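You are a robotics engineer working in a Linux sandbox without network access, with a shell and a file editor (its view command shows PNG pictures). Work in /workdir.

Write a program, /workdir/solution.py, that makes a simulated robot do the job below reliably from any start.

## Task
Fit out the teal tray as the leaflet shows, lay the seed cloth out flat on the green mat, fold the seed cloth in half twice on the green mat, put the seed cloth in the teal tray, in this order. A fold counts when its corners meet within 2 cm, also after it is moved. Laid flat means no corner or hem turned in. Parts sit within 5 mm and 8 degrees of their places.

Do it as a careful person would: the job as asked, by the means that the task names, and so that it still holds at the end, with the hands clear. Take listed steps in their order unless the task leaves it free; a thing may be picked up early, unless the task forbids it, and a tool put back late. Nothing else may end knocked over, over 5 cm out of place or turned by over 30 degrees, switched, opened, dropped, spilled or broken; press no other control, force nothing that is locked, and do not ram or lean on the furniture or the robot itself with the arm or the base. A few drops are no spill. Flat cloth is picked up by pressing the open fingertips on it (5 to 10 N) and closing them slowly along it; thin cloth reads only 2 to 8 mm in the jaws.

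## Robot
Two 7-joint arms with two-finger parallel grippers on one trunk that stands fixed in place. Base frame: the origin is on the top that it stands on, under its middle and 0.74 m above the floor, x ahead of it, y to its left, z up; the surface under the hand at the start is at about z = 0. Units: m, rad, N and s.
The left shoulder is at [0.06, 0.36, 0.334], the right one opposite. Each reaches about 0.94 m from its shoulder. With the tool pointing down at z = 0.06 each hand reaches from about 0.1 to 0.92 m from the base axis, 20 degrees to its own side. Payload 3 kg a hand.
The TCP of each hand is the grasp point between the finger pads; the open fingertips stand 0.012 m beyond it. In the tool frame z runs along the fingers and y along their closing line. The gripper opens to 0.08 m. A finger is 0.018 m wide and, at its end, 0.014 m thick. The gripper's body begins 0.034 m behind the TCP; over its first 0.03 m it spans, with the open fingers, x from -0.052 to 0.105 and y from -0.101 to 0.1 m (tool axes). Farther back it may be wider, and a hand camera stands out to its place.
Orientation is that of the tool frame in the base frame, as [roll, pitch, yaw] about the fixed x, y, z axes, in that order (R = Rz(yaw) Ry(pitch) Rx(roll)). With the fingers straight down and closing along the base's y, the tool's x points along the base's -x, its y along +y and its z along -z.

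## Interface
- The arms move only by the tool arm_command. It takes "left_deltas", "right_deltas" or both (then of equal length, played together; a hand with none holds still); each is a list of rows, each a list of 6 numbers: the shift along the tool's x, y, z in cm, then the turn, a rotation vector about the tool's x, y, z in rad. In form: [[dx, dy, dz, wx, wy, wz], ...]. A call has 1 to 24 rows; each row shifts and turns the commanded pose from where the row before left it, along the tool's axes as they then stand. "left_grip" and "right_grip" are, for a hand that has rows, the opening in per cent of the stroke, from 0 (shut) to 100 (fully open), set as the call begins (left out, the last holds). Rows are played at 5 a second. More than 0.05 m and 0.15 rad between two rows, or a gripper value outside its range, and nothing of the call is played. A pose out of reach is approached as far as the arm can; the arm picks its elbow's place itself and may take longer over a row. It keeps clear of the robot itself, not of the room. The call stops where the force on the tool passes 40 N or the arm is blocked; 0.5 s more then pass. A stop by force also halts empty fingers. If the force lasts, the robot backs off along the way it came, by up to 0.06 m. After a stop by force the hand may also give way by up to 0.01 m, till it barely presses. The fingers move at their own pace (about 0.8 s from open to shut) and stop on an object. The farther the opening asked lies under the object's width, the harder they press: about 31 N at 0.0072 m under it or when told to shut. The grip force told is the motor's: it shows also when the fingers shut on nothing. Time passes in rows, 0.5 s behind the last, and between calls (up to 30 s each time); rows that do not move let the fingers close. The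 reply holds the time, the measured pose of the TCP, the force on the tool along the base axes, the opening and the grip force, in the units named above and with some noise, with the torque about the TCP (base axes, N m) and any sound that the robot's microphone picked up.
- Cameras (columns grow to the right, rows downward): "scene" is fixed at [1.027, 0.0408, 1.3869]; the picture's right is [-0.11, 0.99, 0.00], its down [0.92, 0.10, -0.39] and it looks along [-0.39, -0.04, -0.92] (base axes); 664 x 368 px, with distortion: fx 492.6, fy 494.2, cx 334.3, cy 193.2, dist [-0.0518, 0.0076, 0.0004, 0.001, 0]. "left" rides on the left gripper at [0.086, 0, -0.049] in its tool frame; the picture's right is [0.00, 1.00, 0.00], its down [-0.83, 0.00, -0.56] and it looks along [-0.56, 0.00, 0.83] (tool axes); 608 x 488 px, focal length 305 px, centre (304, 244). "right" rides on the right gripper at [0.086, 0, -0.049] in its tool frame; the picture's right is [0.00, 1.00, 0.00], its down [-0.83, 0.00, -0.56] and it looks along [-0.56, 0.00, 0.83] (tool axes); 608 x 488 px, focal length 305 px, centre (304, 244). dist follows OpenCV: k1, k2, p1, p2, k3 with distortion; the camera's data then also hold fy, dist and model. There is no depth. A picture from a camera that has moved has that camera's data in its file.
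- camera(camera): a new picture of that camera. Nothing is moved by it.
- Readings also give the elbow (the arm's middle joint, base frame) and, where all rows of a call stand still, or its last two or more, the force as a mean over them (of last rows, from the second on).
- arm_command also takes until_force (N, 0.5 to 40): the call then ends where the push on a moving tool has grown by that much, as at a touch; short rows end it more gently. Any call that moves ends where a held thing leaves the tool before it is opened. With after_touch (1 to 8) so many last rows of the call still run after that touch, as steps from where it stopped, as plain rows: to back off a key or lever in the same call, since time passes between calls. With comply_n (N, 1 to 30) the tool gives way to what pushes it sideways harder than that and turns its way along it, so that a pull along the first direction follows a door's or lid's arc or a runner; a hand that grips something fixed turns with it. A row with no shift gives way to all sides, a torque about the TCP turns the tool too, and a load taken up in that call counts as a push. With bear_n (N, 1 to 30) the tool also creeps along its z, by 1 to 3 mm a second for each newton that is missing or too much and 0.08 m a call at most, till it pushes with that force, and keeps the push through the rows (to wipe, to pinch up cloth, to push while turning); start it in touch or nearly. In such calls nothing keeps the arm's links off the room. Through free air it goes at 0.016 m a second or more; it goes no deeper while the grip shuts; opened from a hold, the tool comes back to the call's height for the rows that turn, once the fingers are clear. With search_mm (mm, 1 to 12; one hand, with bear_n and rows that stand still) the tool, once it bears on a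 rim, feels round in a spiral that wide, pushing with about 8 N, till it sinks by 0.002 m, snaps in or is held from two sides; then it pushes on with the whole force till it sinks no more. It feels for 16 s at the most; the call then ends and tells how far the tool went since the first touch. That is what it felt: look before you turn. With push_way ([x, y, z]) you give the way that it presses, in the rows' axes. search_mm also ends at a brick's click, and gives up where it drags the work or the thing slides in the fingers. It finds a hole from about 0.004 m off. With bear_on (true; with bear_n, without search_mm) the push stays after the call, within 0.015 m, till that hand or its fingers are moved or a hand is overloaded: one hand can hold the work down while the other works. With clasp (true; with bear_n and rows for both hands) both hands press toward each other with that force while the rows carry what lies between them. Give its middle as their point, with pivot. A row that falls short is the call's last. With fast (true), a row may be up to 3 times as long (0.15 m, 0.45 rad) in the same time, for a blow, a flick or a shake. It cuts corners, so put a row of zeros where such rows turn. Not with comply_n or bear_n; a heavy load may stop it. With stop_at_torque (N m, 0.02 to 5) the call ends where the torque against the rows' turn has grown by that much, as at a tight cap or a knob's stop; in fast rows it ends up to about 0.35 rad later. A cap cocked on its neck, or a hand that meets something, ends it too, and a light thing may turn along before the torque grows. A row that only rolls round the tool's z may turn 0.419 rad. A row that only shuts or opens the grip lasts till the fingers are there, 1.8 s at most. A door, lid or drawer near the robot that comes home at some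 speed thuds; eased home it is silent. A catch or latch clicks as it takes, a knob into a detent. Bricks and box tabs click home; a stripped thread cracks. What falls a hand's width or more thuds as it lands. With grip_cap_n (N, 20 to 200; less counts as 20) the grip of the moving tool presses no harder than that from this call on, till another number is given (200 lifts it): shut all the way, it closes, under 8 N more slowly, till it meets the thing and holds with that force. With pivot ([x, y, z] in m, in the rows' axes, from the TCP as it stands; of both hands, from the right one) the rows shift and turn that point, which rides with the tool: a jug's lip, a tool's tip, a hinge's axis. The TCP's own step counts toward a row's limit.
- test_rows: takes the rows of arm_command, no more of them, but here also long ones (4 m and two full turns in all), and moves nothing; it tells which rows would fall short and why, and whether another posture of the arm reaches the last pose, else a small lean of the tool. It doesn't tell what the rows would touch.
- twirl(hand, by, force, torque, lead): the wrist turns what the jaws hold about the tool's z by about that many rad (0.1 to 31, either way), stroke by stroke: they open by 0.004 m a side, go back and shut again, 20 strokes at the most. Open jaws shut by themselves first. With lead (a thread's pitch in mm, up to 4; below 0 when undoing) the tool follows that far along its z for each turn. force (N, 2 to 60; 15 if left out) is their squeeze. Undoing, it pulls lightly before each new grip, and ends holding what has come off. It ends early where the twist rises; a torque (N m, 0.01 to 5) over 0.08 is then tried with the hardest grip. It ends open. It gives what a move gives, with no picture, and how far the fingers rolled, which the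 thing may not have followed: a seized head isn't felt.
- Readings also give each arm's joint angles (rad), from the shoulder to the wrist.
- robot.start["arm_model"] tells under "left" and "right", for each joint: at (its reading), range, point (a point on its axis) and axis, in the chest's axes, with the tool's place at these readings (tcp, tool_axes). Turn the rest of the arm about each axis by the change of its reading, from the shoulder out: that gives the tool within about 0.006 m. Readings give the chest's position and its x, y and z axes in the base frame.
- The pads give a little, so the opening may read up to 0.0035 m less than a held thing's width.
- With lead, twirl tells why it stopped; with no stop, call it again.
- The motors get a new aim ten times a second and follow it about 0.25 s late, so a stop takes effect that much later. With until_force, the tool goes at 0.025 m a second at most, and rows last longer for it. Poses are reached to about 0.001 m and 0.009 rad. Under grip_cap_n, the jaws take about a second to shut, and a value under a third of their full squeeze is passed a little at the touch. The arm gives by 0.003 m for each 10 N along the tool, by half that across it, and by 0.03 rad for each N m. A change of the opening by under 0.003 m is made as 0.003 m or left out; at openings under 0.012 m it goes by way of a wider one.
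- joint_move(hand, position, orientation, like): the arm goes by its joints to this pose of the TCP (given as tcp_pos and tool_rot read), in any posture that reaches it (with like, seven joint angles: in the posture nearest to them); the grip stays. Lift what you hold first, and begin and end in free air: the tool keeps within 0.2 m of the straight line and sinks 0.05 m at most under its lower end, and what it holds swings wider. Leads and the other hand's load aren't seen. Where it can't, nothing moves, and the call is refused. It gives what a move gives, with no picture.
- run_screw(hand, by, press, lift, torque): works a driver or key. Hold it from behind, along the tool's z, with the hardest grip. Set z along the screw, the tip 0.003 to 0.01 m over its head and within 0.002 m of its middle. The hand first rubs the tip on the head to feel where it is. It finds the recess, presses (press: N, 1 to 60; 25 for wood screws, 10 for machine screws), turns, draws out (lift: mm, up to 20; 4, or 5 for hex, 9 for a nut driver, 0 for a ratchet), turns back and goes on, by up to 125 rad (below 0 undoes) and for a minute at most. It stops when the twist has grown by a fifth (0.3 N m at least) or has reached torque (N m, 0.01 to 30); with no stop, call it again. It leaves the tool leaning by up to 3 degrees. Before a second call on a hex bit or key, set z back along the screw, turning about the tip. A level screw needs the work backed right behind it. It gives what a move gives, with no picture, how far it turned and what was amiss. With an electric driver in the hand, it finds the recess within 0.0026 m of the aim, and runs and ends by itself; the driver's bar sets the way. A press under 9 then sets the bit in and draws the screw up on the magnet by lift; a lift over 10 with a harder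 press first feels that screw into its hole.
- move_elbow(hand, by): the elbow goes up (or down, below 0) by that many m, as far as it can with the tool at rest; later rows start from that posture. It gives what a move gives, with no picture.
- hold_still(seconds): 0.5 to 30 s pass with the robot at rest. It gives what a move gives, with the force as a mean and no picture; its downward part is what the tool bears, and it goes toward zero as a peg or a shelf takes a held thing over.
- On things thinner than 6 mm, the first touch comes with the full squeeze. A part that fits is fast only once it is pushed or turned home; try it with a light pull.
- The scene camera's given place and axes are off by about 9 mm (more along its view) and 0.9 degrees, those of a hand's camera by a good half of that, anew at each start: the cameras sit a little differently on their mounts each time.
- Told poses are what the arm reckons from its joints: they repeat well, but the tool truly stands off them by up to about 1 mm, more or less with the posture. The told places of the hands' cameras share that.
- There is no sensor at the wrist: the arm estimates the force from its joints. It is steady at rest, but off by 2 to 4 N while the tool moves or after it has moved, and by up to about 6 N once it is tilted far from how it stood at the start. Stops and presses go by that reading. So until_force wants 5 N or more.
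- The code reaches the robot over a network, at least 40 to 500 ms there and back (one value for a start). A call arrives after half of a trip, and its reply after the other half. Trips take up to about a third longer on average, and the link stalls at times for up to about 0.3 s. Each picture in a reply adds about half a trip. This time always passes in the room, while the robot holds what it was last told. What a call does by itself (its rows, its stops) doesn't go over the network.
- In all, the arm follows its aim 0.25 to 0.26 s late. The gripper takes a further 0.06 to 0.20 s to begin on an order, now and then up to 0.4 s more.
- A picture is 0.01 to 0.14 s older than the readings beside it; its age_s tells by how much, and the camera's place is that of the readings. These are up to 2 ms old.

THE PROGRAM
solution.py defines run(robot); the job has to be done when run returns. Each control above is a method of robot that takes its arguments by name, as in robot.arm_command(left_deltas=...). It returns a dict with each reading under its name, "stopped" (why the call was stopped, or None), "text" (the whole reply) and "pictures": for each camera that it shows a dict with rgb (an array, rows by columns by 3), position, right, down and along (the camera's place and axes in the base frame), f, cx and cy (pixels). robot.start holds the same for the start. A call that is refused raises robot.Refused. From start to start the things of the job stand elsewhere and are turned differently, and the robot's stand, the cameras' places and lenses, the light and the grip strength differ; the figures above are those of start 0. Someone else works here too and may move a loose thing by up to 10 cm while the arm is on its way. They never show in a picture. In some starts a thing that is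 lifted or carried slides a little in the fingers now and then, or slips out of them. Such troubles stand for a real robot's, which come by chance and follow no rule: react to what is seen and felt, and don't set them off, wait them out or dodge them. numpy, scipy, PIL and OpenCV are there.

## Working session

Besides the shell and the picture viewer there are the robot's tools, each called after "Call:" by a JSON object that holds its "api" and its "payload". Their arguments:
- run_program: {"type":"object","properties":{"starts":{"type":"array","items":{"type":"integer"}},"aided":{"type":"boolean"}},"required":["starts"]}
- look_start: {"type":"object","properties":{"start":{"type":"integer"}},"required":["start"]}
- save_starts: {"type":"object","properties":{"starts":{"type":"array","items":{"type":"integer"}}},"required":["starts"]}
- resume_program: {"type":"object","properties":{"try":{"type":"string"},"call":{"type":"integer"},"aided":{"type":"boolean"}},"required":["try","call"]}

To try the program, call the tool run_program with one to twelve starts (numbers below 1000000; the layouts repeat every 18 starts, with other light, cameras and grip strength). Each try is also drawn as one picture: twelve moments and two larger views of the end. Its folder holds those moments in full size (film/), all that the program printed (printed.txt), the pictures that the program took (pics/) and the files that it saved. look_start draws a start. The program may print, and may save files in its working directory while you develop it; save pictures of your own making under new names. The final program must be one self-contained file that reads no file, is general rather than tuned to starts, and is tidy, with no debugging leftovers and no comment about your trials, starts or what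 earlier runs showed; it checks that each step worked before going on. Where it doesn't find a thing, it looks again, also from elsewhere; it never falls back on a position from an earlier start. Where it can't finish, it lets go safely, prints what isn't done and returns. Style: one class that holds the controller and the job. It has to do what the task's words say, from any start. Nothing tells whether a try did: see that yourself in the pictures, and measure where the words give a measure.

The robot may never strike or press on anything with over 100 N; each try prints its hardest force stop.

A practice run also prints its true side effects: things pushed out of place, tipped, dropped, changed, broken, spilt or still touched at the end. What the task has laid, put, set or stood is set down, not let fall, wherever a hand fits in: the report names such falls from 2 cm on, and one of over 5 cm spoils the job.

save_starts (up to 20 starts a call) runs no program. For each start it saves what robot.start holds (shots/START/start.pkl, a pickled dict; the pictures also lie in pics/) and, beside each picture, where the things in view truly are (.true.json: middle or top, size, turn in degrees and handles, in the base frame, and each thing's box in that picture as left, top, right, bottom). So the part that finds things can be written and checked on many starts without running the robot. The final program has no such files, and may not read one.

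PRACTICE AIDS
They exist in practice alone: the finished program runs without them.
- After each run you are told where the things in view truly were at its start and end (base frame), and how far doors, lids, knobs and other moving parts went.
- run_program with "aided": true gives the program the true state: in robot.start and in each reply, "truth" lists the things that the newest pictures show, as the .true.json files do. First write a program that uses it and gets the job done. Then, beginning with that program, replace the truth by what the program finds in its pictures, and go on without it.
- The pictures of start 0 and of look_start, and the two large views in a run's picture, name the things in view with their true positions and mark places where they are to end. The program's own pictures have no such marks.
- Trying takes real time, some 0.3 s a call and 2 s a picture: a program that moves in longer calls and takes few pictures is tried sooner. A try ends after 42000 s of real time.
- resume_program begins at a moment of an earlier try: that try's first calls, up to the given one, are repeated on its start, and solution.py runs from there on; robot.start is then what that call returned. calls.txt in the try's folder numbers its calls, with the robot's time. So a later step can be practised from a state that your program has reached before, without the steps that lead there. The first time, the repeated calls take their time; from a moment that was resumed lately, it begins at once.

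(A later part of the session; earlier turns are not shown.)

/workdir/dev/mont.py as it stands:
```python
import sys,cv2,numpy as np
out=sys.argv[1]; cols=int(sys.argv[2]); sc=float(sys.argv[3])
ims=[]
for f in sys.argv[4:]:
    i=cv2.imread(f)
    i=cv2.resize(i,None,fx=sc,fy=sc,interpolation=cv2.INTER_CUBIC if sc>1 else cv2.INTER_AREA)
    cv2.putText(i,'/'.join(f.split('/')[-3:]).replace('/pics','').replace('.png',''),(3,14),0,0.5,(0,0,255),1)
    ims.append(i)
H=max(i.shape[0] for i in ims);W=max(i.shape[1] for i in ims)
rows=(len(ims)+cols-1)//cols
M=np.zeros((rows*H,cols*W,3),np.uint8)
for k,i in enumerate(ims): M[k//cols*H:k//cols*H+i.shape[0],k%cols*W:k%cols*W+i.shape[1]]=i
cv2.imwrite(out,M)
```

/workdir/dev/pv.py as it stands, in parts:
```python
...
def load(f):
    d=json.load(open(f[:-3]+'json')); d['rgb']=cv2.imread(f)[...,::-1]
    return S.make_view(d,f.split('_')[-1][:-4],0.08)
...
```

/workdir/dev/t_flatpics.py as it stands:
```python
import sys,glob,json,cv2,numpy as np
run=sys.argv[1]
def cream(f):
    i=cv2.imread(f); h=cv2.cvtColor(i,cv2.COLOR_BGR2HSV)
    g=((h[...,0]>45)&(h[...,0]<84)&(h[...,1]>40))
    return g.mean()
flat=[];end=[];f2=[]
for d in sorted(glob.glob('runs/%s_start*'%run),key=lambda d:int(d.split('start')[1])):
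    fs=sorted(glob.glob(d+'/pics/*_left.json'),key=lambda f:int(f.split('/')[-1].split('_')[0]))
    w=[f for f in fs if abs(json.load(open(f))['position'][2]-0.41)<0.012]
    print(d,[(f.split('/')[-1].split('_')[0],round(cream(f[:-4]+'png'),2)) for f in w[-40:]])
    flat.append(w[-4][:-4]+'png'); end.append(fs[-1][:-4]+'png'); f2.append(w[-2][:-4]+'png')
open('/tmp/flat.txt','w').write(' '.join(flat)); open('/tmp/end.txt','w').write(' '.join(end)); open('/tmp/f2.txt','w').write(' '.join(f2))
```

Call:
{"api": "run_program", "payload": {"starts": [120,121,122,123,124,125,126,127,128,129,130,131]}}

```text
start 120: the program ran to its end; ended at 908 s after 530 calls; force stops 0; side effects: none; picture: runs/154_start120/film.png
truly, at the start (base frame, m): teal tray middle [0.536, 0.227, 0.016], turned 79.0 degrees; bamboo lath middle [0.569, -0.535, 0.015], turned 63.0 degrees; bamboo lath middle [0.556, -0.444, 0.022], turned 91.0 degrees; bamboo lath middle [0.555, -0.39, 0.022], turned 91.0 degrees; bamboo lath middle [0.612, -0.336, 0.022], turned 86.0 degrees; white seed label middle [0.386, -0.39, 0.049], turned 91.0 degrees; seed cloth middle [0.513, -0.054, 0.021], its own corners [[0.611, -0.07, 0.013], [0.545, -0.035, 0.001], [0.427, -0.02, 0.001], [0.536, -0.104, 0.001]], 15% lying open; green mat top [0.51, -0.095, 0.0], turned 90.0 degrees; teal tray top [0.542, 0.225, 0.016], turned 79.0 degrees; parts board middle [0.526, -0.417, 0.014], turned 91.0 degrees
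truly, at the end (base frame, m): teal tray middle [0.536, 0.229, 0.016], turned 78.0 degrees; bamboo lath middle [0.527, 0.152, 0.01], turned 78.0 degrees; bamboo lath middle [0.537, 0.202, 0.01], turned 78.0 degrees; bamboo lath middle [0.559, 0.304, 0.01], turned 78.0 degrees; bamboo lath middle [0.548, 0.254, 0.01], turned 78.0 degrees; white seed label middle [0.423, 0.252, 0.053], turned 79.0 degrees; seed cloth middle [0.546, 0.232, 0.022], its own corners [[0.606, 0.146, 0.022], [0.609, 0.155, 0.015], [0.617, 0.155, 0.016], [0.613, 0.149, 0.016]], 25% lying open; green mat top [0.51, -0.095, 0.0], turned 90.0 degrees; teal tray top [0.542, 0.228, 0.016], turned 78.0 degrees; parts board middle [0.526, -0.417, 0.014], turned 91.0 degrees; leaflet middle [0.208, -0.085, 0.133], turned 83.0 degrees

start 121: the program ran to its end; ended at 1666 s after 892 calls; force stops 1, the hardest at 40 N; side effects: none; picture: runs/154_start121/film.png
truly, at the start (base frame, m): teal tray middle [0.535, 0.322, 0.016], turned 94.0 degrees; bamboo lath middle [0.502, -0.472, 0.01], turned -58.0 degrees; bamboo lath middle [0.55, -0.338, 0.022], turned 80.0 degrees; bamboo lath middle [0.56, -0.284, 0.022], turned 80.0 degrees; bamboo lath middle [0.569, -0.231, 0.022], turned 80.0 degrees; white seed label middle [0.394, -0.251, 0.049], turned 80.0 degrees; seed cloth middle [0.49, -0.059, 0.021], its own corners [[0.587, -0.042, 0.018], [0.52, -0.035, 0.001], [0.401, -0.048, 0.001], [0.523, -0.089, 0.001]], 16% lying open; green mat top [0.51, 0.005, 0.0], turned 90.0 degrees; teal tray top [0.542, 0.322, 0.016], turned 94.0 degrees; parts board middle [0.525, -0.306, 0.014], turned 80.0 degrees
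truly, at the end (base frame, m): teal tray middle [0.533, 0.321, 0.016], turned 93.0 degrees; bamboo lath middle [0.544, 0.243, 0.01], turned -87.0 degrees; bamboo lath middle [0.541, 0.295, 0.01], turned 93.0 degrees; bamboo lath middle [0.538, 0.347, 0.01], turned 92.0 degrees; bamboo lath middle [0.537, 0.399, 0.01], turned 92.0 degrees; white seed label middle [0.418, 0.315, 0.053], turned 93.0 degrees; seed cloth middle [0.534, 0.321, 0.021], its own corners [[0.614, 0.252, 0.019], [0.616, 0.254, 0.028], [0.614, 0.253, 0.028], [0.607, 0.247, 0.017]], 24% lying open; green mat top [0.51, 0.005, 0.0], turned 90.0 degrees; teal tray top [0.539, 0.321, 0.016], turned 93.0 degrees; parts board middle [0.525, -0.306, 0.014], turned 80.0 degrees; leaflet middle [0.202, 0.021, 0.133], turned 93.0 degrees

start 122: the program ran to its end; ended at 2753 s after 1526 calls; force stops 1, the hardest at 40 N; side effects: none; picture: runs/154_start122/film.png
truly, at the start (base frame, m): teal tray middle [0.507, 0.321, 0.016], turned 87.0 degrees; bamboo lath middle [0.511, -0.497, 0.011], turned 165.0 degrees; bamboo lath middle [0.546, -0.349, 0.022], turned 88.0 degrees; bamboo lath middle [0.548, -0.295, 0.022], turned 88.0 degrees; bamboo lath middle [0.549, -0.241, 0.022], turned 88.0 degrees; white seed label middle [0.379, -0.286, 0.049], turned 88.0 degrees; seed cloth middle [0.446, 0.018, 0.025], its own corners [[0.547, 0.01, 0.008], [0.459, 0.01, 0.001], [0.386, 0.028, 0.001], [0.476, -0.001, 0.039]], 16% lying open; green mat top [0.51, 0.005, 0.0], turned 90.0 degrees; teal tray top [0.514, 0.321, 0.016], turned 87.0 degrees; parts board middle [0.517, -0.321, 0.014], turned 88.0 degrees; leaflet middle [0.194, -0.019, 0.133], turned 93.0 degrees
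truly, at the end (base frame, m): teal tray middle [0.507, 0.323, 0.016], turned 87.0 degrees; bamboo lath middle [0.511, 0.245, 0.01], turned -94.0 degrees; bamboo lath middle [0.512, 0.296, 0.01], turned 87.0 degrees; bamboo lath middle [0.516, 0.349, 0.01], turned 87.0 degrees; bamboo lath middle [0.518, 0.4, 0.01], turned 86.0 degrees; white seed label middle [0.392, 0.329, 0.053], turned 87.0 degrees; seed cloth middle [0.513, 0.323, 0.022], its own corners [[0.581, 0.243, 0.023], [0.583, 0.249, 0.018], [0.589, 0.251, 0.019], [0.584, 0.242, 0.022]], 25% lying open; green mat top [0.51, 0.005, 0.0], turned 90.0 degrees; teal tray top [0.514, 0.323, 0.016], turned 87.0 degrees; parts board middle [0.517, -0.321, 0.014], turned 88.0 degrees

start 123: the program ran to its end; ended at 1730 s after 980 calls; force stops 0; side effects: none; picture: runs/154_start123/film.png
truly, at the start (base frame, m): teal tray middle [0.512, 0.328, 0.016], turned 88.0 degrees; bamboo lath middle [0.503, -0.438, 0.014], turned 105.0 degrees; bamboo lath middle [0.534, -0.343, 0.022], turned 88.0 degrees; bamboo lath middle [0.536, -0.289, 0.022], turned 88.0 degrees; bamboo lath middle [0.587, -0.211, 0.013], turned 111.0 degrees; white seed label middle [0.367, -0.281, 0.049], turned 88.0 degrees; seed cloth middle [0.535, -0.025, 0.021], its own corners [[0.628, 0.011, 0.011], [0.568, 0.001, 0.001], [0.45, -0.004, 0.002], [0.571, -0.075, 0.001]], 16% lying open; green mat top [0.51, 0.005, 0.0], turned 90.0 degrees; teal tray top [0.519, 0.328, 0.016], turned 88.0 degrees; parts board middle [0.505, -0.315, 0.014], turned 88.0 degrees; leaflet middle [0.173, 0.012, 0.133], turned 90.0 degrees
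truly, at the end (base frame, m): teal tray middle [0.512, 0.326, 0.016], turned 88.0 degrees; bamboo lath middle [0.515, 0.248, 0.01], turned 88.0 degrees; bamboo lath middle [0.517, 0.299, 0.01], turned 88.0 degrees; bamboo lath middle [0.518, 0.351, 0.01], turned 88.0 degrees; bamboo lath middle [0.521, 0.403, 0.01], turned 88.0 degrees; white seed label middle [0.397, 0.33, 0.053], turned 88.0 degrees; seed cloth middle [0.525, 0.335, 0.021], its own corners [[0.608, 0.27, 0.02], [0.602, 0.271, 0.01], [0.61, 0.27, 0.015], [0.61, 0.272, 0.019]], 24% lying open; green mat top [0.51, 0.005, 0.0], turned 90.0 degrees; teal tray top [0.519, 0.326, 0.016], turned 88.0 degrees; parts board middle [0.505, -0.315, 0.014], turned 88.0 degrees

start 124: the program ran to its end; ended at 868 s after 519 calls; force stops 0; side effects: none; picture: runs/154_start124/film.png
truly, at the start (base frame, m): teal tray middle [0.529, 0.32, 0.016], turned 88.0 degrees; bamboo lath middle [0.556, -0.466, 0.01], turned 117.0 degrees; bamboo lath middle [0.544, -0.342, 0.022], turned 88.0 degrees; bamboo lath middle [0.546, -0.288, 0.022], turned 88.0 degrees; bamboo lath middle [0.548, -0.234, 0.022], turned 88.0 degrees; white seed label middle [0.377, -0.28, 0.049], turned 88.0 degrees; seed cloth middle [0.512, 0.004, 0.025], its own corners [[0.61, 0.024, 0.013], [0.527, 0.016, 0.001], [0.417, 0.003, 0.001], [0.543, -0.028, 0.033]], 14% lying open; green mat top [0.51, 0.005, 0.0], turned 90.0 degrees; teal tray top [0.536, 0.32, 0.016], turned 88.0 degrees; parts board middle [0.515, -0.314, 0.014], turned 88.0 degrees; leaflet middle [0.188, -0.021, 0.133], turned 94.0 degrees
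truly, at the end (base frame, m): teal tray middle [0.529, 0.322, 0.016], turned 88.0 degrees; bamboo lath middle [0.533, 0.245, 0.01], turned 88.0 degrees; bamboo lath middle [0.535, 0.297, 0.01], turned 88.0 degrees; bamboo lath middle [0.536, 0.349, 0.01], turned 88.0 degrees; bamboo lath middle [0.538, 0.4, 0.01], turned 88.0 degrees; white seed label middle [0.414, 0.326, 0.053], turned 89.0 degrees; seed cloth middle [0.536, 0.328, 0.023], its own corners [[0.614, 0.259, 0.018], [0.607, 0.256, 0.014], [0.616, 0.262, 0.014], [0.619, 0.262, 0.016]], 24% lying open; green mat top [0.51, 0.005, 0.0], turned 90.0 degrees; teal tray top [0.536, 0.322, 0.016], turned 88.0 degrees; parts board middle [0.515, -0.314, 0.014], turned 88.0 degrees

start 125: the program ran to its end; ended at 1457 s after 795 calls; force stops 0; side effects: none; picture: runs/154_start125/film.png
truly, at the start (base frame, m): teal tray middle [0.522, 0.37, 0.016], turned 86.0 degrees; bamboo lath middle [0.461, -0.39, 0.012], turned -86.0 degrees; bamboo lath middle [0.539, -0.297, 0.022], turned 95.0 degrees; bamboo lath middle [0.535, -0.243, 0.022], turned 95.0 degrees; bamboo lath middle [0.529, -0.156, 0.006], turned -85.0 degrees; white seed label middle [0.366, -0.255, 0.049], turned 95.0 degrees; seed cloth middle [0.513, 0.03, 0.025], its own corners [[0.621, 0.017, 0.031], [0.548, 0.04, 0.001], [0.424, 0.037, 0.001], [0.541, 0.002, 0.033]], 15% lying open; green mat top [0.51, 0.055, 0.0], turned 90.0 degrees; teal tray top [0.529, 0.37, 0.016], turned 86.0 degrees; parts board middle [0.507, -0.273, 0.014], turned 95.0 degrees
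truly, at the end (base frame, m): teal tray middle [0.522, 0.373, 0.016], turned 86.0 degrees; bamboo lath middle [0.526, 0.347, 0.01], turned 86.0 degrees; bamboo lath middle [0.529, 0.399, 0.01], turned -94.0 degrees; bamboo lath middle [0.534, 0.451, 0.01], turned 86.0 degrees; bamboo lath middle [0.523, 0.295, 0.01], turned -94.0 degrees; white seed label middle [0.407, 0.38, 0.053], turned 86.0 degrees; seed cloth middle [0.524, 0.373, 0.021], its own corners [[0.592, 0.292, 0.03], [0.594, 0.294, 0.027], [0.594, 0.297, 0.019], [0.589, 0.295, 0.019]], 25% lying open; green mat top [0.51, 0.055, 0.0], turned 90.0 degrees; teal tray top [0.529, 0.372, 0.016], turned 86.0 degrees; parts board middle [0.507, -0.273, 0.014], turned 95.0 degrees; leaflet middle [0.189, 0.063, 0.133], turned 84.0 degrees

start 126: the program ran to its end; ended at 988 s after 564 calls; force stops 0; side effects: none; picture: runs/154_start126/film.png
truly, at the start (base frame, m): teal tray middle [0.513, 0.325, 0.016], turned 94.0 degrees; bamboo lath middle [0.463, -0.451, 0.012], turned 130.0 degrees; bamboo lath middle [0.539, -0.345, 0.022], turned 89.0 degrees; bamboo lath middle [0.54, -0.291, 0.022], turned 89.0 degrees; bamboo lath middle [0.484, -0.207, 0.01], turned -92.0 degrees; white seed label middle [0.371, -0.285, 0.049], turned 89.0 degrees; seed cloth middle [0.461, -0.041, 0.025], its own corners [[0.562, -0.03, 0.008], [0.491, -0.025, 0.001], [0.372, -0.034, 0.001], [0.482, -0.079, 0.03]], 14% lying open; green mat top [0.51, 0.005, 0.0], turned 90.0 degrees; teal tray top [0.519, 0.325, 0.016], turned 94.0 degrees; parts board middle [0.51, -0.318, 0.014], turned 89.0 degrees
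truly, at the end (base frame, m): teal tray middle [0.512, 0.323, 0.016], turned 94.0 degrees; bamboo lath middle [0.526, 0.245, 0.01], turned 94.0 degrees; bamboo lath middle [0.521, 0.297, 0.01], turned 94.0 degrees; bamboo lath middle [0.513, 0.401, 0.01], turned 94.0 degrees; bamboo lath middle [0.517, 0.349, 0.01], turned -86.0 degrees; white seed label middle [0.398, 0.315, 0.053], turned 94.0 degrees; seed cloth middle [0.521, 0.325, 0.021], its own corners [[0.604, 0.259, 0.021], [0.598, 0.257, 0.017], [0.602, 0.257, 0.026], [0.606, 0.257, 0.025]], 25% lying open; green mat top [0.51, 0.005, 0.0], turned 90.0 degrees; teal tray top [0.519, 0.324, 0.016], turned 94.0 degrees; parts board middle [0.51, -0.318, 0.014], turned 89.0 degrees; leaflet middle [0.202, 0.034, 0.133], turned 77.0 degrees

start 127: the program ran to its end; ended at 1121 s after 580 calls; force stops 0; side effects: none; picture: runs/154_start127/film.png
truly, at the start (base frame, m): teal tray middle [0.537, 0.33, 0.016], turned 84.0 degrees; bamboo lath middle [0.475, -0.436, 0.006], turned -90.0 degrees; bamboo lath middle [0.56, -0.337, 0.022], turned 90.0 degrees; bamboo lath middle [0.56, -0.283, 0.022], turned 90.0 degrees; bamboo lath middle [0.457, -0.2, 0.01], turned 90.0 degrees; white seed label middle [0.391, -0.28, 0.049], turned 90.0 degrees; seed cloth middle [0.449, -0.056, 0.022], its own corners [[0.538, -0.081, 0.011], [0.474, -0.035, 0.001], [0.375, -0.03, 0.001], [0.477, -0.103, 0.001]], 15% lying open; green mat top [0.51, 0.005, 0.0], turned 90.0 degrees; teal tray top [0.544, 0.33, 0.016], turned 84.0 degrees; parts board middle [0.53, -0.31, 0.014], turned 90.0 degrees; leaflet middle [0.187, -0.035, 0.133], turned 99.0 degrees
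truly, at the end (base frame, m): teal tray middle [0.537, 0.331, 0.016], turned 84.0 degrees; bamboo lath middle [0.536, 0.253, 0.01], turned -96.0 degrees; bamboo lath middle [0.546, 0.356, 0.01], turned 84.0 degrees; bamboo lath middle [0.553, 0.408, 0.01], turned -96.0 degrees; bamboo lath middle [0.542, 0.305, 0.01], turned 84.0 degrees; white seed label middle [0.423, 0.342, 0.053], turned 84.0 degrees; seed cloth middle [0.537, 0.332, 0.022], its own corners [[0.604, 0.25, 0.027], [0.607, 0.251, 0.023], [0.606, 0.251, 0.021], [0.595, 0.248, 0.022]], 25% lying open; green mat top [0.51, 0.005, 0.0], turned 90.0 degrees; teal tray top [0.544, 0.33, 0.016], turned 84.0 degrees; parts board middle [0.53, -0.31, 0.014], turned 90.0 degrees

start 128: the program ran to its end; ended at 1049 s after 503 calls; force stops 0; side effects: none; picture: runs/154_start128/film.png
truly, at the start (base frame, m): teal tray middle [0.536, 0.38, 0.016], turned 88.0 degrees; bamboo lath middle [0.459, -0.391, 0.006], turned -82.0 degrees; bamboo lath middle [0.56, -0.287, 0.022], turned 90.0 degrees; bamboo lath middle [0.56, -0.233, 0.022], turned 90.0 degrees; bamboo lath middle [0.537, -0.169, 0.022], turned -90.0 degrees; white seed label middle [0.391, -0.23, 0.049], turned 90.0 degrees; seed cloth middle [0.506, 0.066, 0.024], its own corners [[0.611, 0.073, 0.005], [0.519, 0.092, 0.001], [0.425, 0.088, 0.001], [0.503, 0.024, 0.001]], 16% lying open; green mat top [0.51, 0.055, 0.0], turned 90.0 degrees; teal tray top [0.542, 0.38, 0.016], turned 88.0 degrees; parts board middle [0.53, -0.26, 0.014], turned 90.0 degrees; leaflet middle [0.208, 0.024, 0.133], turned 82.0 degrees
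truly, at the end (base frame, m): teal tray middle [0.536, 0.382, 0.016], turned 88.0 degrees; bamboo lath middle [0.539, 0.304, 0.01], turned -92.0 degrees; bamboo lath middle [0.541, 0.356, 0.01], turned 88.0 degrees; bamboo lath middle [0.545, 0.46, 0.01], turned 88.0 degrees; bamboo lath middle [0.543, 0.408, 0.01], turned 88.0 degrees; white seed label middle [0.42, 0.385, 0.053], turned 88.0 degrees; seed cloth middle [0.542, 0.386, 0.022], its own corners [[0.62, 0.316, 0.019], [0.621, 0.315, 0.021], [0.619, 0.313, 0.022], [0.614, 0.314, 0.017]], 25% lying open; green mat top [0.51, 0.055, 0.0], turned 90.0 degrees; teal tray top [0.542, 0.381, 0.016], turned 88.0 degrees; parts board middle [0.53, -0.26, 0.014], turned 90.0 degrees

start 129: the program ran to its end; ended at 832 s after 489 calls; force stops 0; side effects: none; picture: runs/154_start129/film.png
truly, at the start (base frame, m): teal tray middle [0.552, 0.326, 0.016], turned 78.0 degrees; bamboo lath middle [0.406, -0.376, 0.018], turned 65.0 degrees; bamboo lath middle [0.549, -0.34, 0.022], turned 79.0 degrees; bamboo lath middle [0.559, -0.287, 0.022], turned 79.0 degrees; bamboo lath middle [0.586, -0.208, 0.015], turned -88.0 degrees; white seed label middle [0.393, -0.252, 0.049], turned 79.0 degrees; seed cloth middle [0.453, -0.013, 0.026], its own corners [[0.55, 0.013, 0.021], [0.487, 0.009, 0.001], [0.355, -0.012, 0.001], [0.481, -0.047, 0.016]], 15% lying open; green mat top [0.51, 0.005, 0.0], turned 90.0 degrees; teal tray top [0.559, 0.324, 0.016], turned 78.0 degrees; parts board middle [0.524, -0.308, 0.014], turned 79.0 degrees; leaflet middle [0.197, 0.028, 0.133], turned 91.0 degrees
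truly, at the end (base frame, m): teal tray middle [0.552, 0.326, 0.016], turned 78.0 degrees; bamboo lath middle [0.542, 0.249, 0.01], turned 78.0 degrees; bamboo lath middle [0.553, 0.3, 0.01], turned 78.0 degrees; bamboo lath middle [0.564, 0.351, 0.01], turned 78.0 degrees; bamboo lath middle [0.576, 0.401, 0.01], turned -102.0 degrees; white seed label middle [0.439, 0.35, 0.053], turned 78.0 degrees; seed cloth middle [0.557, 0.326, 0.022], its own corners [[0.617, 0.238, 0.019], [0.61, 0.238, 0.018], [0.616, 0.238, 0.023], [0.618, 0.24, 0.022]], 25% lying open; green mat top [0.51, 0.005, 0.0], turned 90.0 degrees; teal tray top [0.559, 0.324, 0.016], turned 78.0 degrees; parts board middle [0.524, -0.308, 0.014], turned 79.0 degrees; leaflet middle [0.197, 0.028, 0.133], turned 91.0 degrees

start 130: the program ran to its end; ended at 1246 s after 638 calls; force stops 0; side effects: none; picture: runs/154_start130/film.png
truly, at the start (base frame, m): teal tray middle [0.522, 0.372, 0.016], turned 94.0 degrees; bamboo lath middle [0.356, -0.233, 0.006], turned 4.0 degrees; bamboo lath middle [0.56, -0.287, 0.022], turned 90.0 degrees; bamboo lath middle [0.56, -0.233, 0.022], turned 90.0 degrees; bamboo lath middle [0.577, -0.146, 0.012], turned 175.0 degrees; white seed label middle [0.391, -0.23, 0.049], turned 90.0 degrees; seed cloth middle [0.447, 0.104, 0.026], its own corners [[0.55, 0.122, 0.013], [0.466, 0.117, 0.001], [0.357, 0.12, 0.001], [0.464, 0.063, 0.04]], 15% lying open; green mat top [0.51, 0.055, 0.0], turned 90.0 degrees; teal tray top [0.528, 0.372, 0.016], turned 94.0 degrees; parts board middle [0.53, -0.26, 0.014], turned 90.0 degrees; leaflet middle [0.176, 0.078, 0.133], turned 85.0 degrees
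truly, at the end (base frame, m): teal tray middle [0.521, 0.372, 0.016], turned 94.0 degrees; bamboo lath middle [0.532, 0.294, 0.01], turned 94.0 degrees; bamboo lath middle [0.529, 0.346, 0.01], turned -86.0 degrees; bamboo lath middle [0.522, 0.45, 0.01], turned 93.0 degrees; bamboo lath middle [0.526, 0.398, 0.01], turned -86.0 degrees; white seed label middle [0.406, 0.364, 0.053], turned 94.0 degrees; seed cloth middle [0.529, 0.375, 0.022], its own corners [[0.614, 0.312, 0.017], [0.613, 0.313, 0.019], [0.609, 0.309, 0.027], [0.607, 0.309, 0.017]], 25% lying open; green mat top [0.51, 0.055, 0.0], turned 90.0 degrees; teal tray top [0.528, 0.372, 0.016], turned 94.0 degrees; parts board middle [0.53, -0.26, 0.014], turned 90.0 degrees

start 131: the program ran to its end; ended at 1826 s after 904 calls; force stops 0; side effects: none; picture: runs/154_start131/film.png
truly, at the start (base frame, m): teal tray middle [0.509, 0.225, 0.016], turned 83.0 degrees; bamboo lath middle [0.424, -0.535, 0.011], turned 61.0 degrees; bamboo lath middle [0.519, -0.441, 0.022], turned 84.0 degrees; bamboo lath middle [0.525, -0.387, 0.022], turned 84.0 degrees; bamboo lath middle [0.422, -0.312, 0.019], turned -98.0 degrees; white seed label middle [0.357, -0.366, 0.049], turned 84.0 degrees; seed cloth middle [0.474, -0.092, 0.021], its own corners [[0.575, -0.084, 0.012], [0.502, -0.07, 0.001], [0.387, -0.08, 0.001], [0.489, -0.13, 0.001]], 17% lying open; green mat top [0.51, -0.095, 0.0], turned 90.0 degrees; teal tray top [0.515, 0.224, 0.016], turned 83.0 degrees; parts board middle [0.492, -0.411, 0.014], turned 84.0 degrees; leaflet middle [0.183, -0.076, 0.133], turned 94.0 degrees
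truly, at the end (base frame, m): teal tray middle [0.509, 0.227, 0.016], turned 83.0 degrees; bamboo lath middle [0.507, 0.149, 0.01], turned -97.0 degrees; bamboo lath middle [0.512, 0.201, 0.01], turned -97.0 degrees; bamboo lath middle [0.519, 0.252, 0.01], turned -97.0 degrees; bamboo lath middle [0.524, 0.304, 0.01], turned 83.0 degrees; white seed label middle [0.396, 0.243, 0.053], turned 83.0 degrees; seed cloth middle [0.517, 0.23, 0.022], its own corners [[0.586, 0.15, 0.026], [0.58, 0.152, 0.017], [0.591, 0.152, 0.018], [0.59, 0.153, 0.021]], 25% lying open; green mat top [0.51, -0.095, 0.0], turned 90.0 degrees; teal tray top [0.515, 0.226, 0.016], turned 83.0 degrees; parts board middle [0.492, -0.411, 0.014], turned 84.0 degrees; leaflet middle [0.183, -0.076, 0.133], turned 94.0 degrees
```

```bash
cd /workdir && cmp solution.py dev/old/final_154.py && echo same && for d in runs/154_start*; do echo "$d: $(cat $d/printed.txt | head -3)"; done; ls runs/154_start120; python3 dev/t_flatpics.py 154 >/dev/null; python3 dev/mont.py v/flat154.png 4 0.62 $(cat /tmp/flat.txt); python3 dev/mont.py v/end154.png 4 0.62 $(cat /tmp/end.txt); python3 dev/mont.py v/f2_154.png 4 0.62 $(cat /tmp/f2.txt)
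```

```text
same
runs/154_start120: 
runs/154_start121: 
runs/154_start122: 
runs/154_start123: 
runs/154_start124: 
runs/154_start125: 
runs/154_start126: 
runs/154_start127: 
runs/154_start128: 
runs/154_start129: 
runs/154_start130: 
runs/154_start131: 
calls.txt
film
film.png
pics
printed.txt
solution.py
```

View /workdir/v/flat154.png

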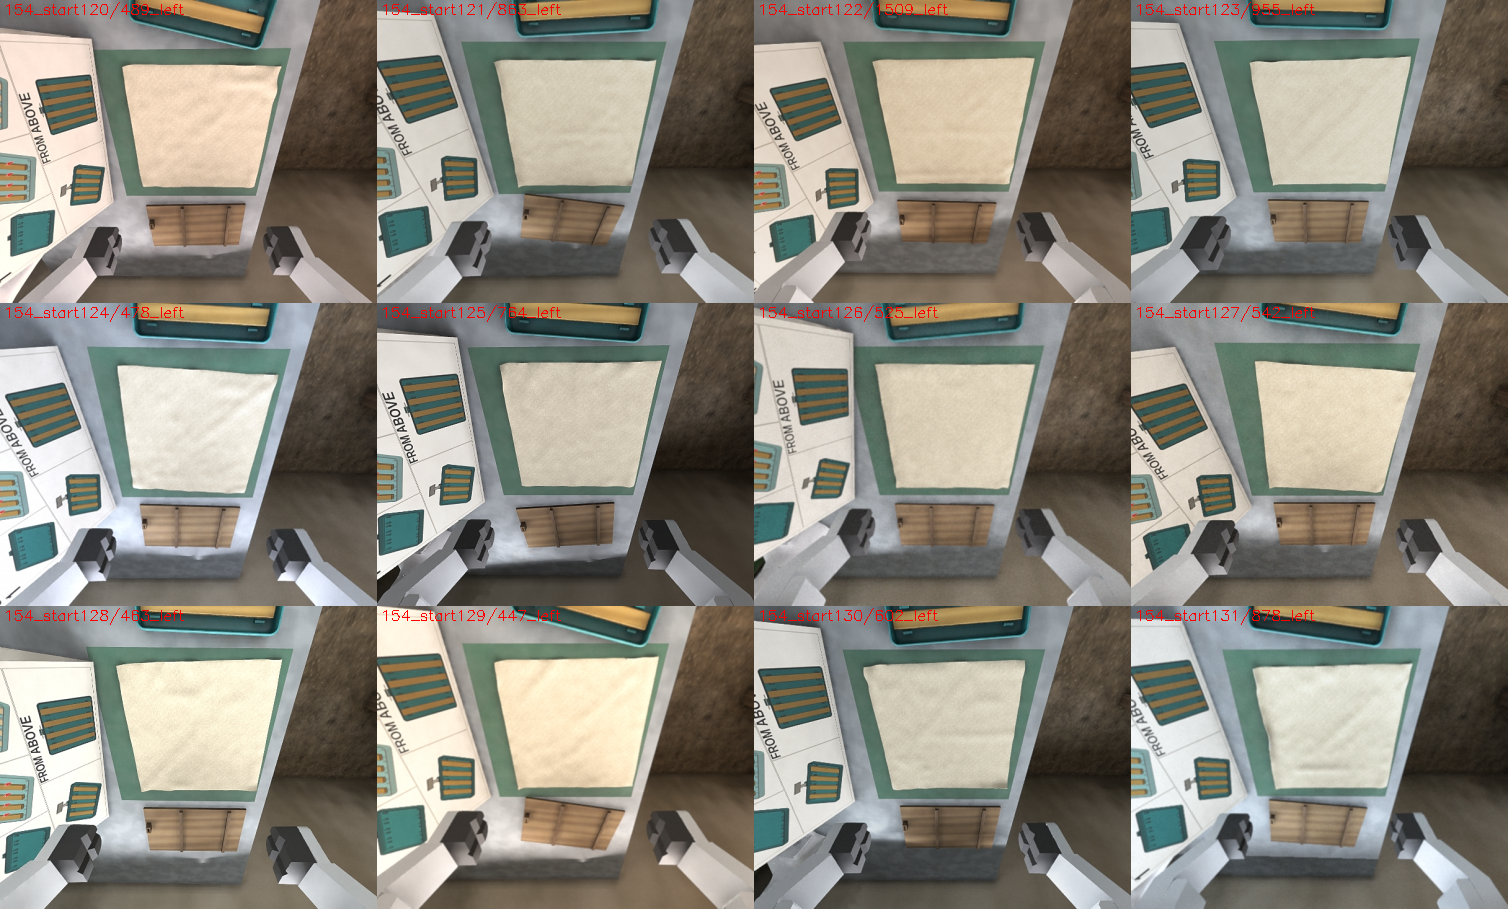

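View /workdir/v/end154.png

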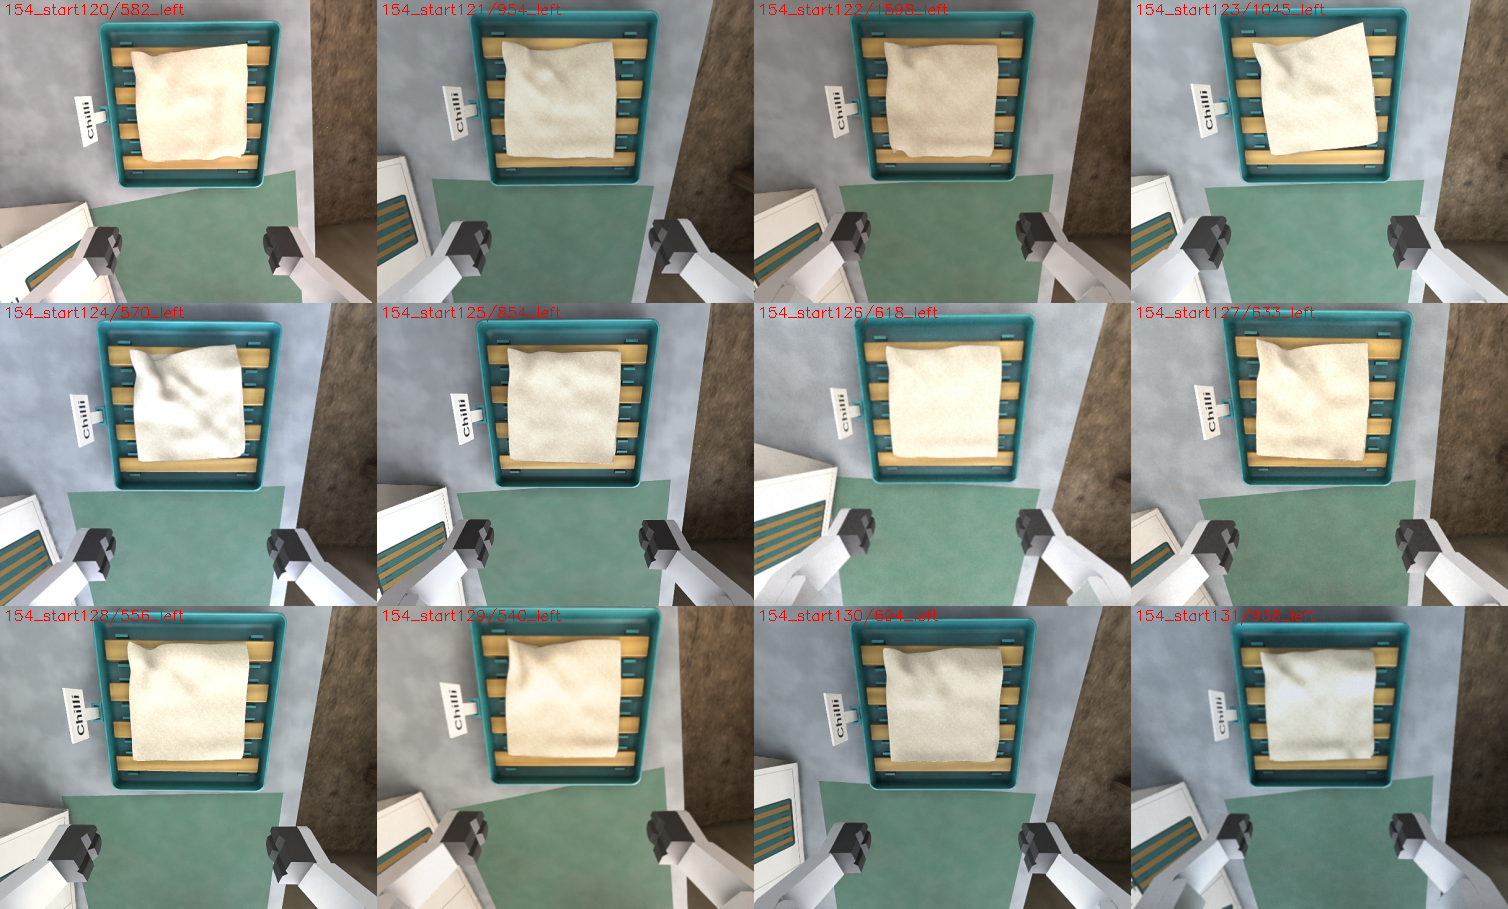

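```bash
cd /workdir && cat > dev/t_154.py <<'P'
import numpy as np
E={120:((.542,.228,78),[(.527,.152,78),(.537,.202,78),(.559,.304,78),(.548,.254,78)],(.423,.252,79),[[0.606,0.146,0.022],[0.609,0.155,0.015],[0.617,0.155,0.016],[0.613,0.149,0.016]]),
121:((.539,.321,93),[(.544,.243,-87),(.541,.295,93),(.538,.347,92),(.537,.399,92)],(.418,.315,93),[[0.614,0.252,0.019],[0.616,0.254,0.028],[0.614,0.253,0.028],[0.607,0.247,0.017]]),
122:((.514,.323,87),[(.511,.245,-94),(.512,.296,87),(.516,.349,87),(.518,.4,86)],(.392,.329,87),[[0.581,0.243,0.023],[0.583,0.249,0.018],[0.589,0.251,0.019],[0.584,0.242,0.022]]),
123:((.519,.326,88),[(.515,.248,88),(.517,.299,88),(.518,.351,88),(.521,.403,88)],(.397,.33,88),[[0.608,0.27,0.02],[0.602,0.271,0.01],[0.61,0.27,0.015],[0.61,0.272,0.019]]),
124:((.536,.322,88),[(.533,.245,88),(.535,.297,88),(.536,.349,88),(.538,.4,88)],(.414,.326,89),[[0.614,0.259,0.018],[0.607,0.256,0.014],[0.616,0.262,0.014],[0.619,0.262,0.016]]),
125:((.529,.372,86),[(.526,.347,86),(.529,.399,-94),(.534,.451,86),(.523,.295,-94)],(.407,.38,86),[[0.592,0.292,0.03],[0.594,0.294,0.027],[0.594,0.297,0.019],[0.589,0.295,0.019]]),
126:((.519,.324,94),[(.526,.245,94),(.521,.297,94),(.513,.401,94),(.517,.349,-86)],(.398,.315,94),[[0.604,0.259,0.021],[0.598,0.257,0.017],[0.602,0.257,0.026],[0.606,0.257,0.025]]),
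127:((.544,.33,84),[(.536,.253,-96),(.546,.356,84),(.553,.408,-96),(.542,.305,84)],(.423,.342,84),[[0.604,0.25,0.027],[0.607,0.251,0.023],[0.606,0.251,0.021],[0.595,0.248,0.022]]),
128:((.542,.381,88),[(.539,.304,-92),(.541,.356,88),(.545,.46,88),(.543,.408,88)],(.42,.385,88),[[0.62,0.316,0.019],[0.621,0.315,0.021],[0.619,0.313,0.022],[0.614,0.314,0.017]]),
129:((.559,.324,78),[(.542,.249,78),(.553,.3,78),(.564,.351,78),(.576,.401,-102)],(.439,.35,78),[[0.617,0.238,0.019],[0.61,0.238,0.018],[0.616,0.238,0.023],[0.618,0.24,0.022]]),
130:((.528,.372,94),[(.532,.294,94),(.529,.346,-86),(.522,.45,93),(.526,.398,-86)],(.406,.364,94),[[0.614,0.312,0.017],[0.613,0.313,0.019],[0.609,0.309,0.027],[0.607,0.309,0.017]]),
131:((.515,.226,83),[(.507,.149,-97),(.512,.201,-97),(.519,.252,-97),(.524,.304,83)],(.396,.243,83),[[0.586,0.15,0.026],[0.58,0.152,0.017],[0.591,0.152,0.018],[0.59,0.153,0.021]])}
for s,(t,L,lab,c) in E.items():
    a=np.radians(t[2]-90); R=np.array([[np.cos(a),-np.sin(a)],[np.sin(a),np.cos(a)]]); loc=lambda p:(np.array(p[:2])-t[:2])@R
    P=sorted((loc(l) for l in L),key=lambda p:p[1]); e=max(np.linalg.norm(p-[0,y]) for p,y in zip(P,(-.078,-.026,.026,.078)))
    c=np.array(c)
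    print(s,'laths %.1f mm %d deg'%(1000*e,max(abs((l[2]-t[2]+90)%180-90) for l in L)),'label %.1f mm %d deg'%(1000*np.linalg.norm(loc(lab)-[-.1218,0]),abs(lab[2]-t[2])),'corners %.1f mm'%(1000*np.linalg.norm(c[:,None]-c,axis=-1).max()))
P
python3 dev/t_154.py; sed -n '100,104p' runs/154_start121/calls.txt | cut -c1-260; for s in $(seq 120 131); do echo "== $s"; grep -iE "limit|thud|left the tool|leant|blocked|refus" runs/154_start$s/calls.txt | cut -c1-200 | head -12; done
```

```text
120 laths 1.3 mm 0 deg label 1.3 mm 1 deg corners 15.4 mm
121 laths 2.1 mm 1 deg label 0.7 mm 0 deg corners 15.8 mm
122 laths 1.2 mm 1 deg label 0.5 mm 0 deg corners 12.0 mm
123 laths 2.1 mm 0 deg label 0.4 mm 0 deg corners 12.1 mm
124 laths 1.4 mm 0 deg label 0.4 mm 1 deg corners 13.6 mm
125 laths 2.1 mm 0 deg label 0.7 mm 0 deg corners 12.2 mm
126 laths 2.0 mm 0 deg label 0.7 mm 0 deg corners 11.3 mm
127 laths 1.1 mm 0 deg label 0.7 mm 0 deg corners 12.4 mm
128 laths 1.1 mm 0 deg label 0.4 mm 0 deg corners 8.1 mm
129 laths 1.6 mm 0 deg label 1.1 mm 0 deg corners 9.2 mm
130 laths 1.5 mm 1 deg label 0.7 mm 0 deg corners 11.6 mm
131 laths 1.6 mm 0 deg label 2.9 mm 0 deg corners 11.0 mm
100 167.6 s camera
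101 167.9 s camera
102 171.0 s arm_command
103 171.2 s camera
104 171.6 s camera
== 120
== 121
== 122
== 123
== 124
== 125
== 126
== 127
== 128
== 129
== 130
== 131
```

View /workdir/v/f2_154.png

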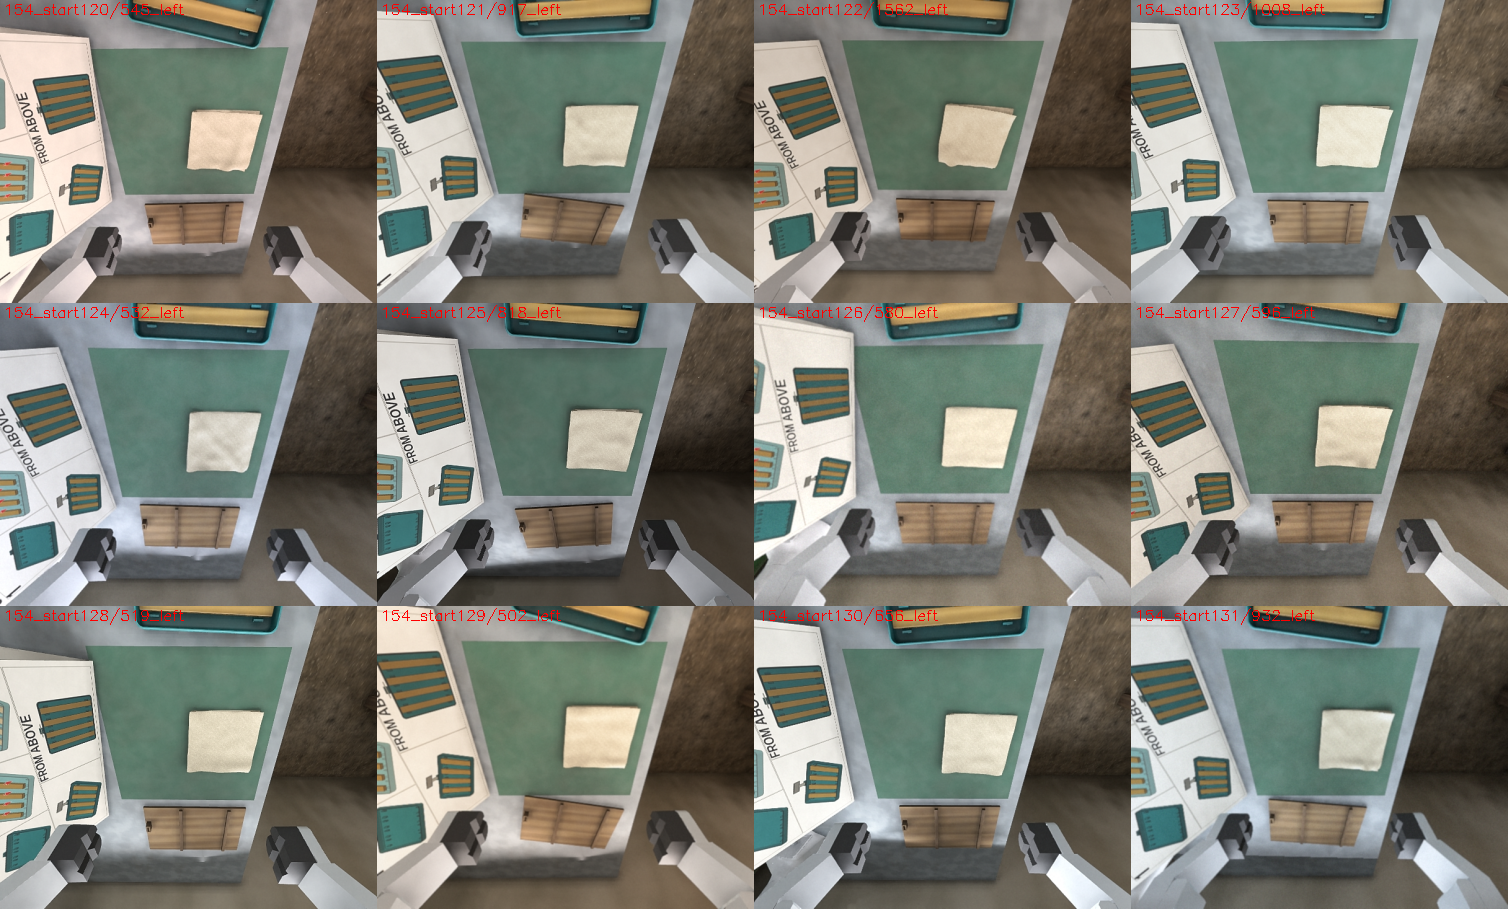

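View /workdir/runs/154_start122/film.png

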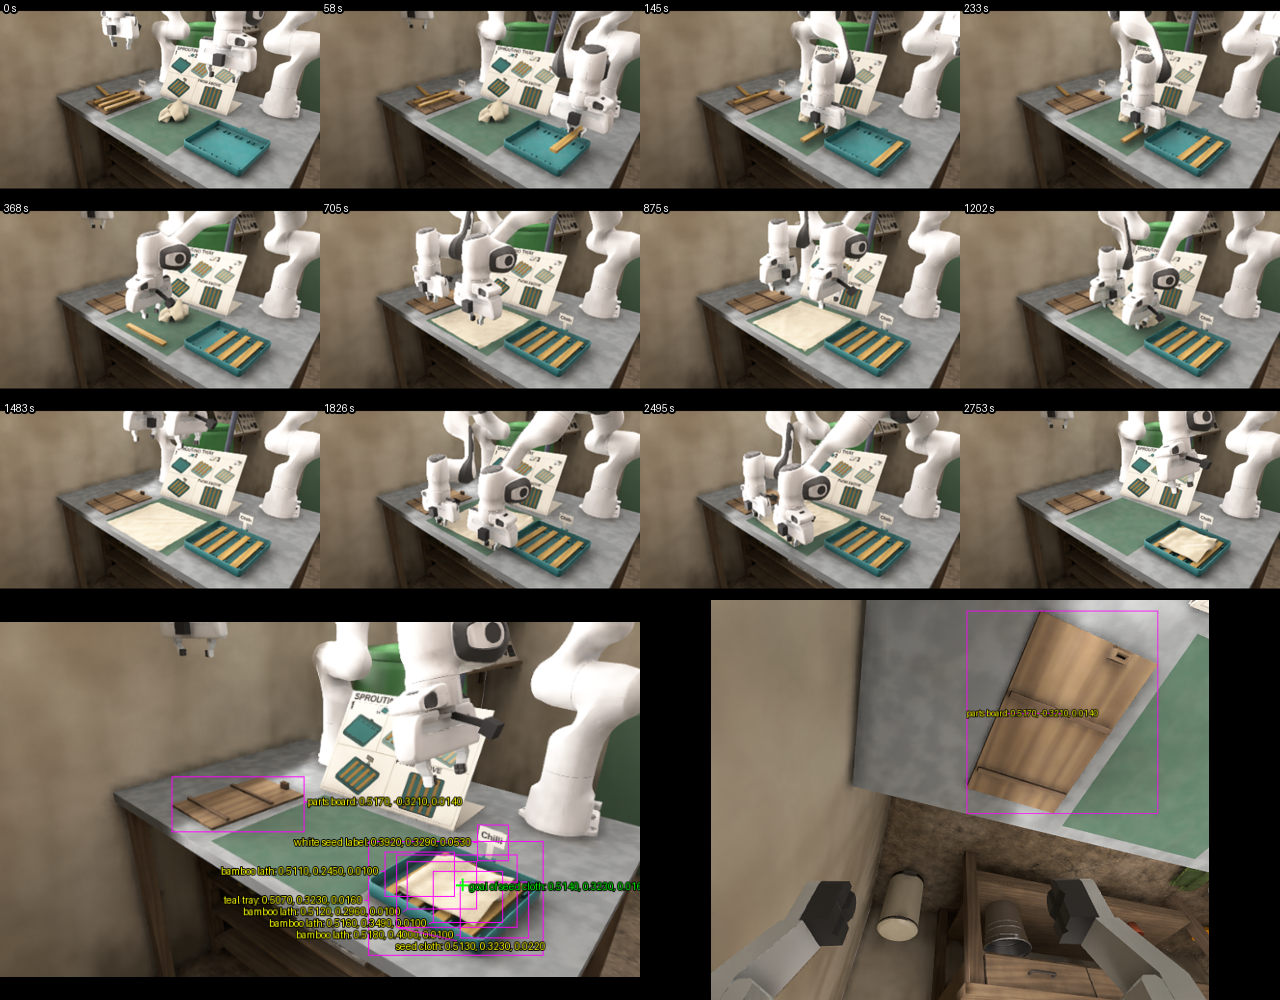

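```bash
cd /workdir && cat > dev/t_seq.py <<'P'
import sys,glob,json,cv2,numpy as np
run=sys.argv[1]; rows=[]; C=16
for s in sys.argv[3:]:
    fs=sorted(glob.glob(f'runs/{run}_start{s}/pics/*_left.json'),key=lambda f:int(f.split('/')[-1].split('_')[0]))
    w=[f for f in fs if abs(json.load(open(f))['position'][2]-0.41)<0.012][1:]
    ims=[]
    for f in w:
        i=cv2.resize(cv2.imread(f[:-4]+'png')[40:340,120:500],(114,90),interpolation=cv2.INTER_AREA)
        cv2.putText(i,s+'/'+f.split('/')[-1].split('_')[0],(1,9),0,0.33,(0,0,255),1); ims.append(i)
    ims+=[np.zeros_like(ims[0])]*(-len(ims)%C)
    rows+=[np.hstack(ims[k:k+C]) for k in range(0,len(ims),C)]
cv2.imwrite(sys.argv[2],np.vstack(rows))
P
python3 dev/t_seq.py 154 v/seq154.png 121 122 123 125 131
```

```text
(no output)
```

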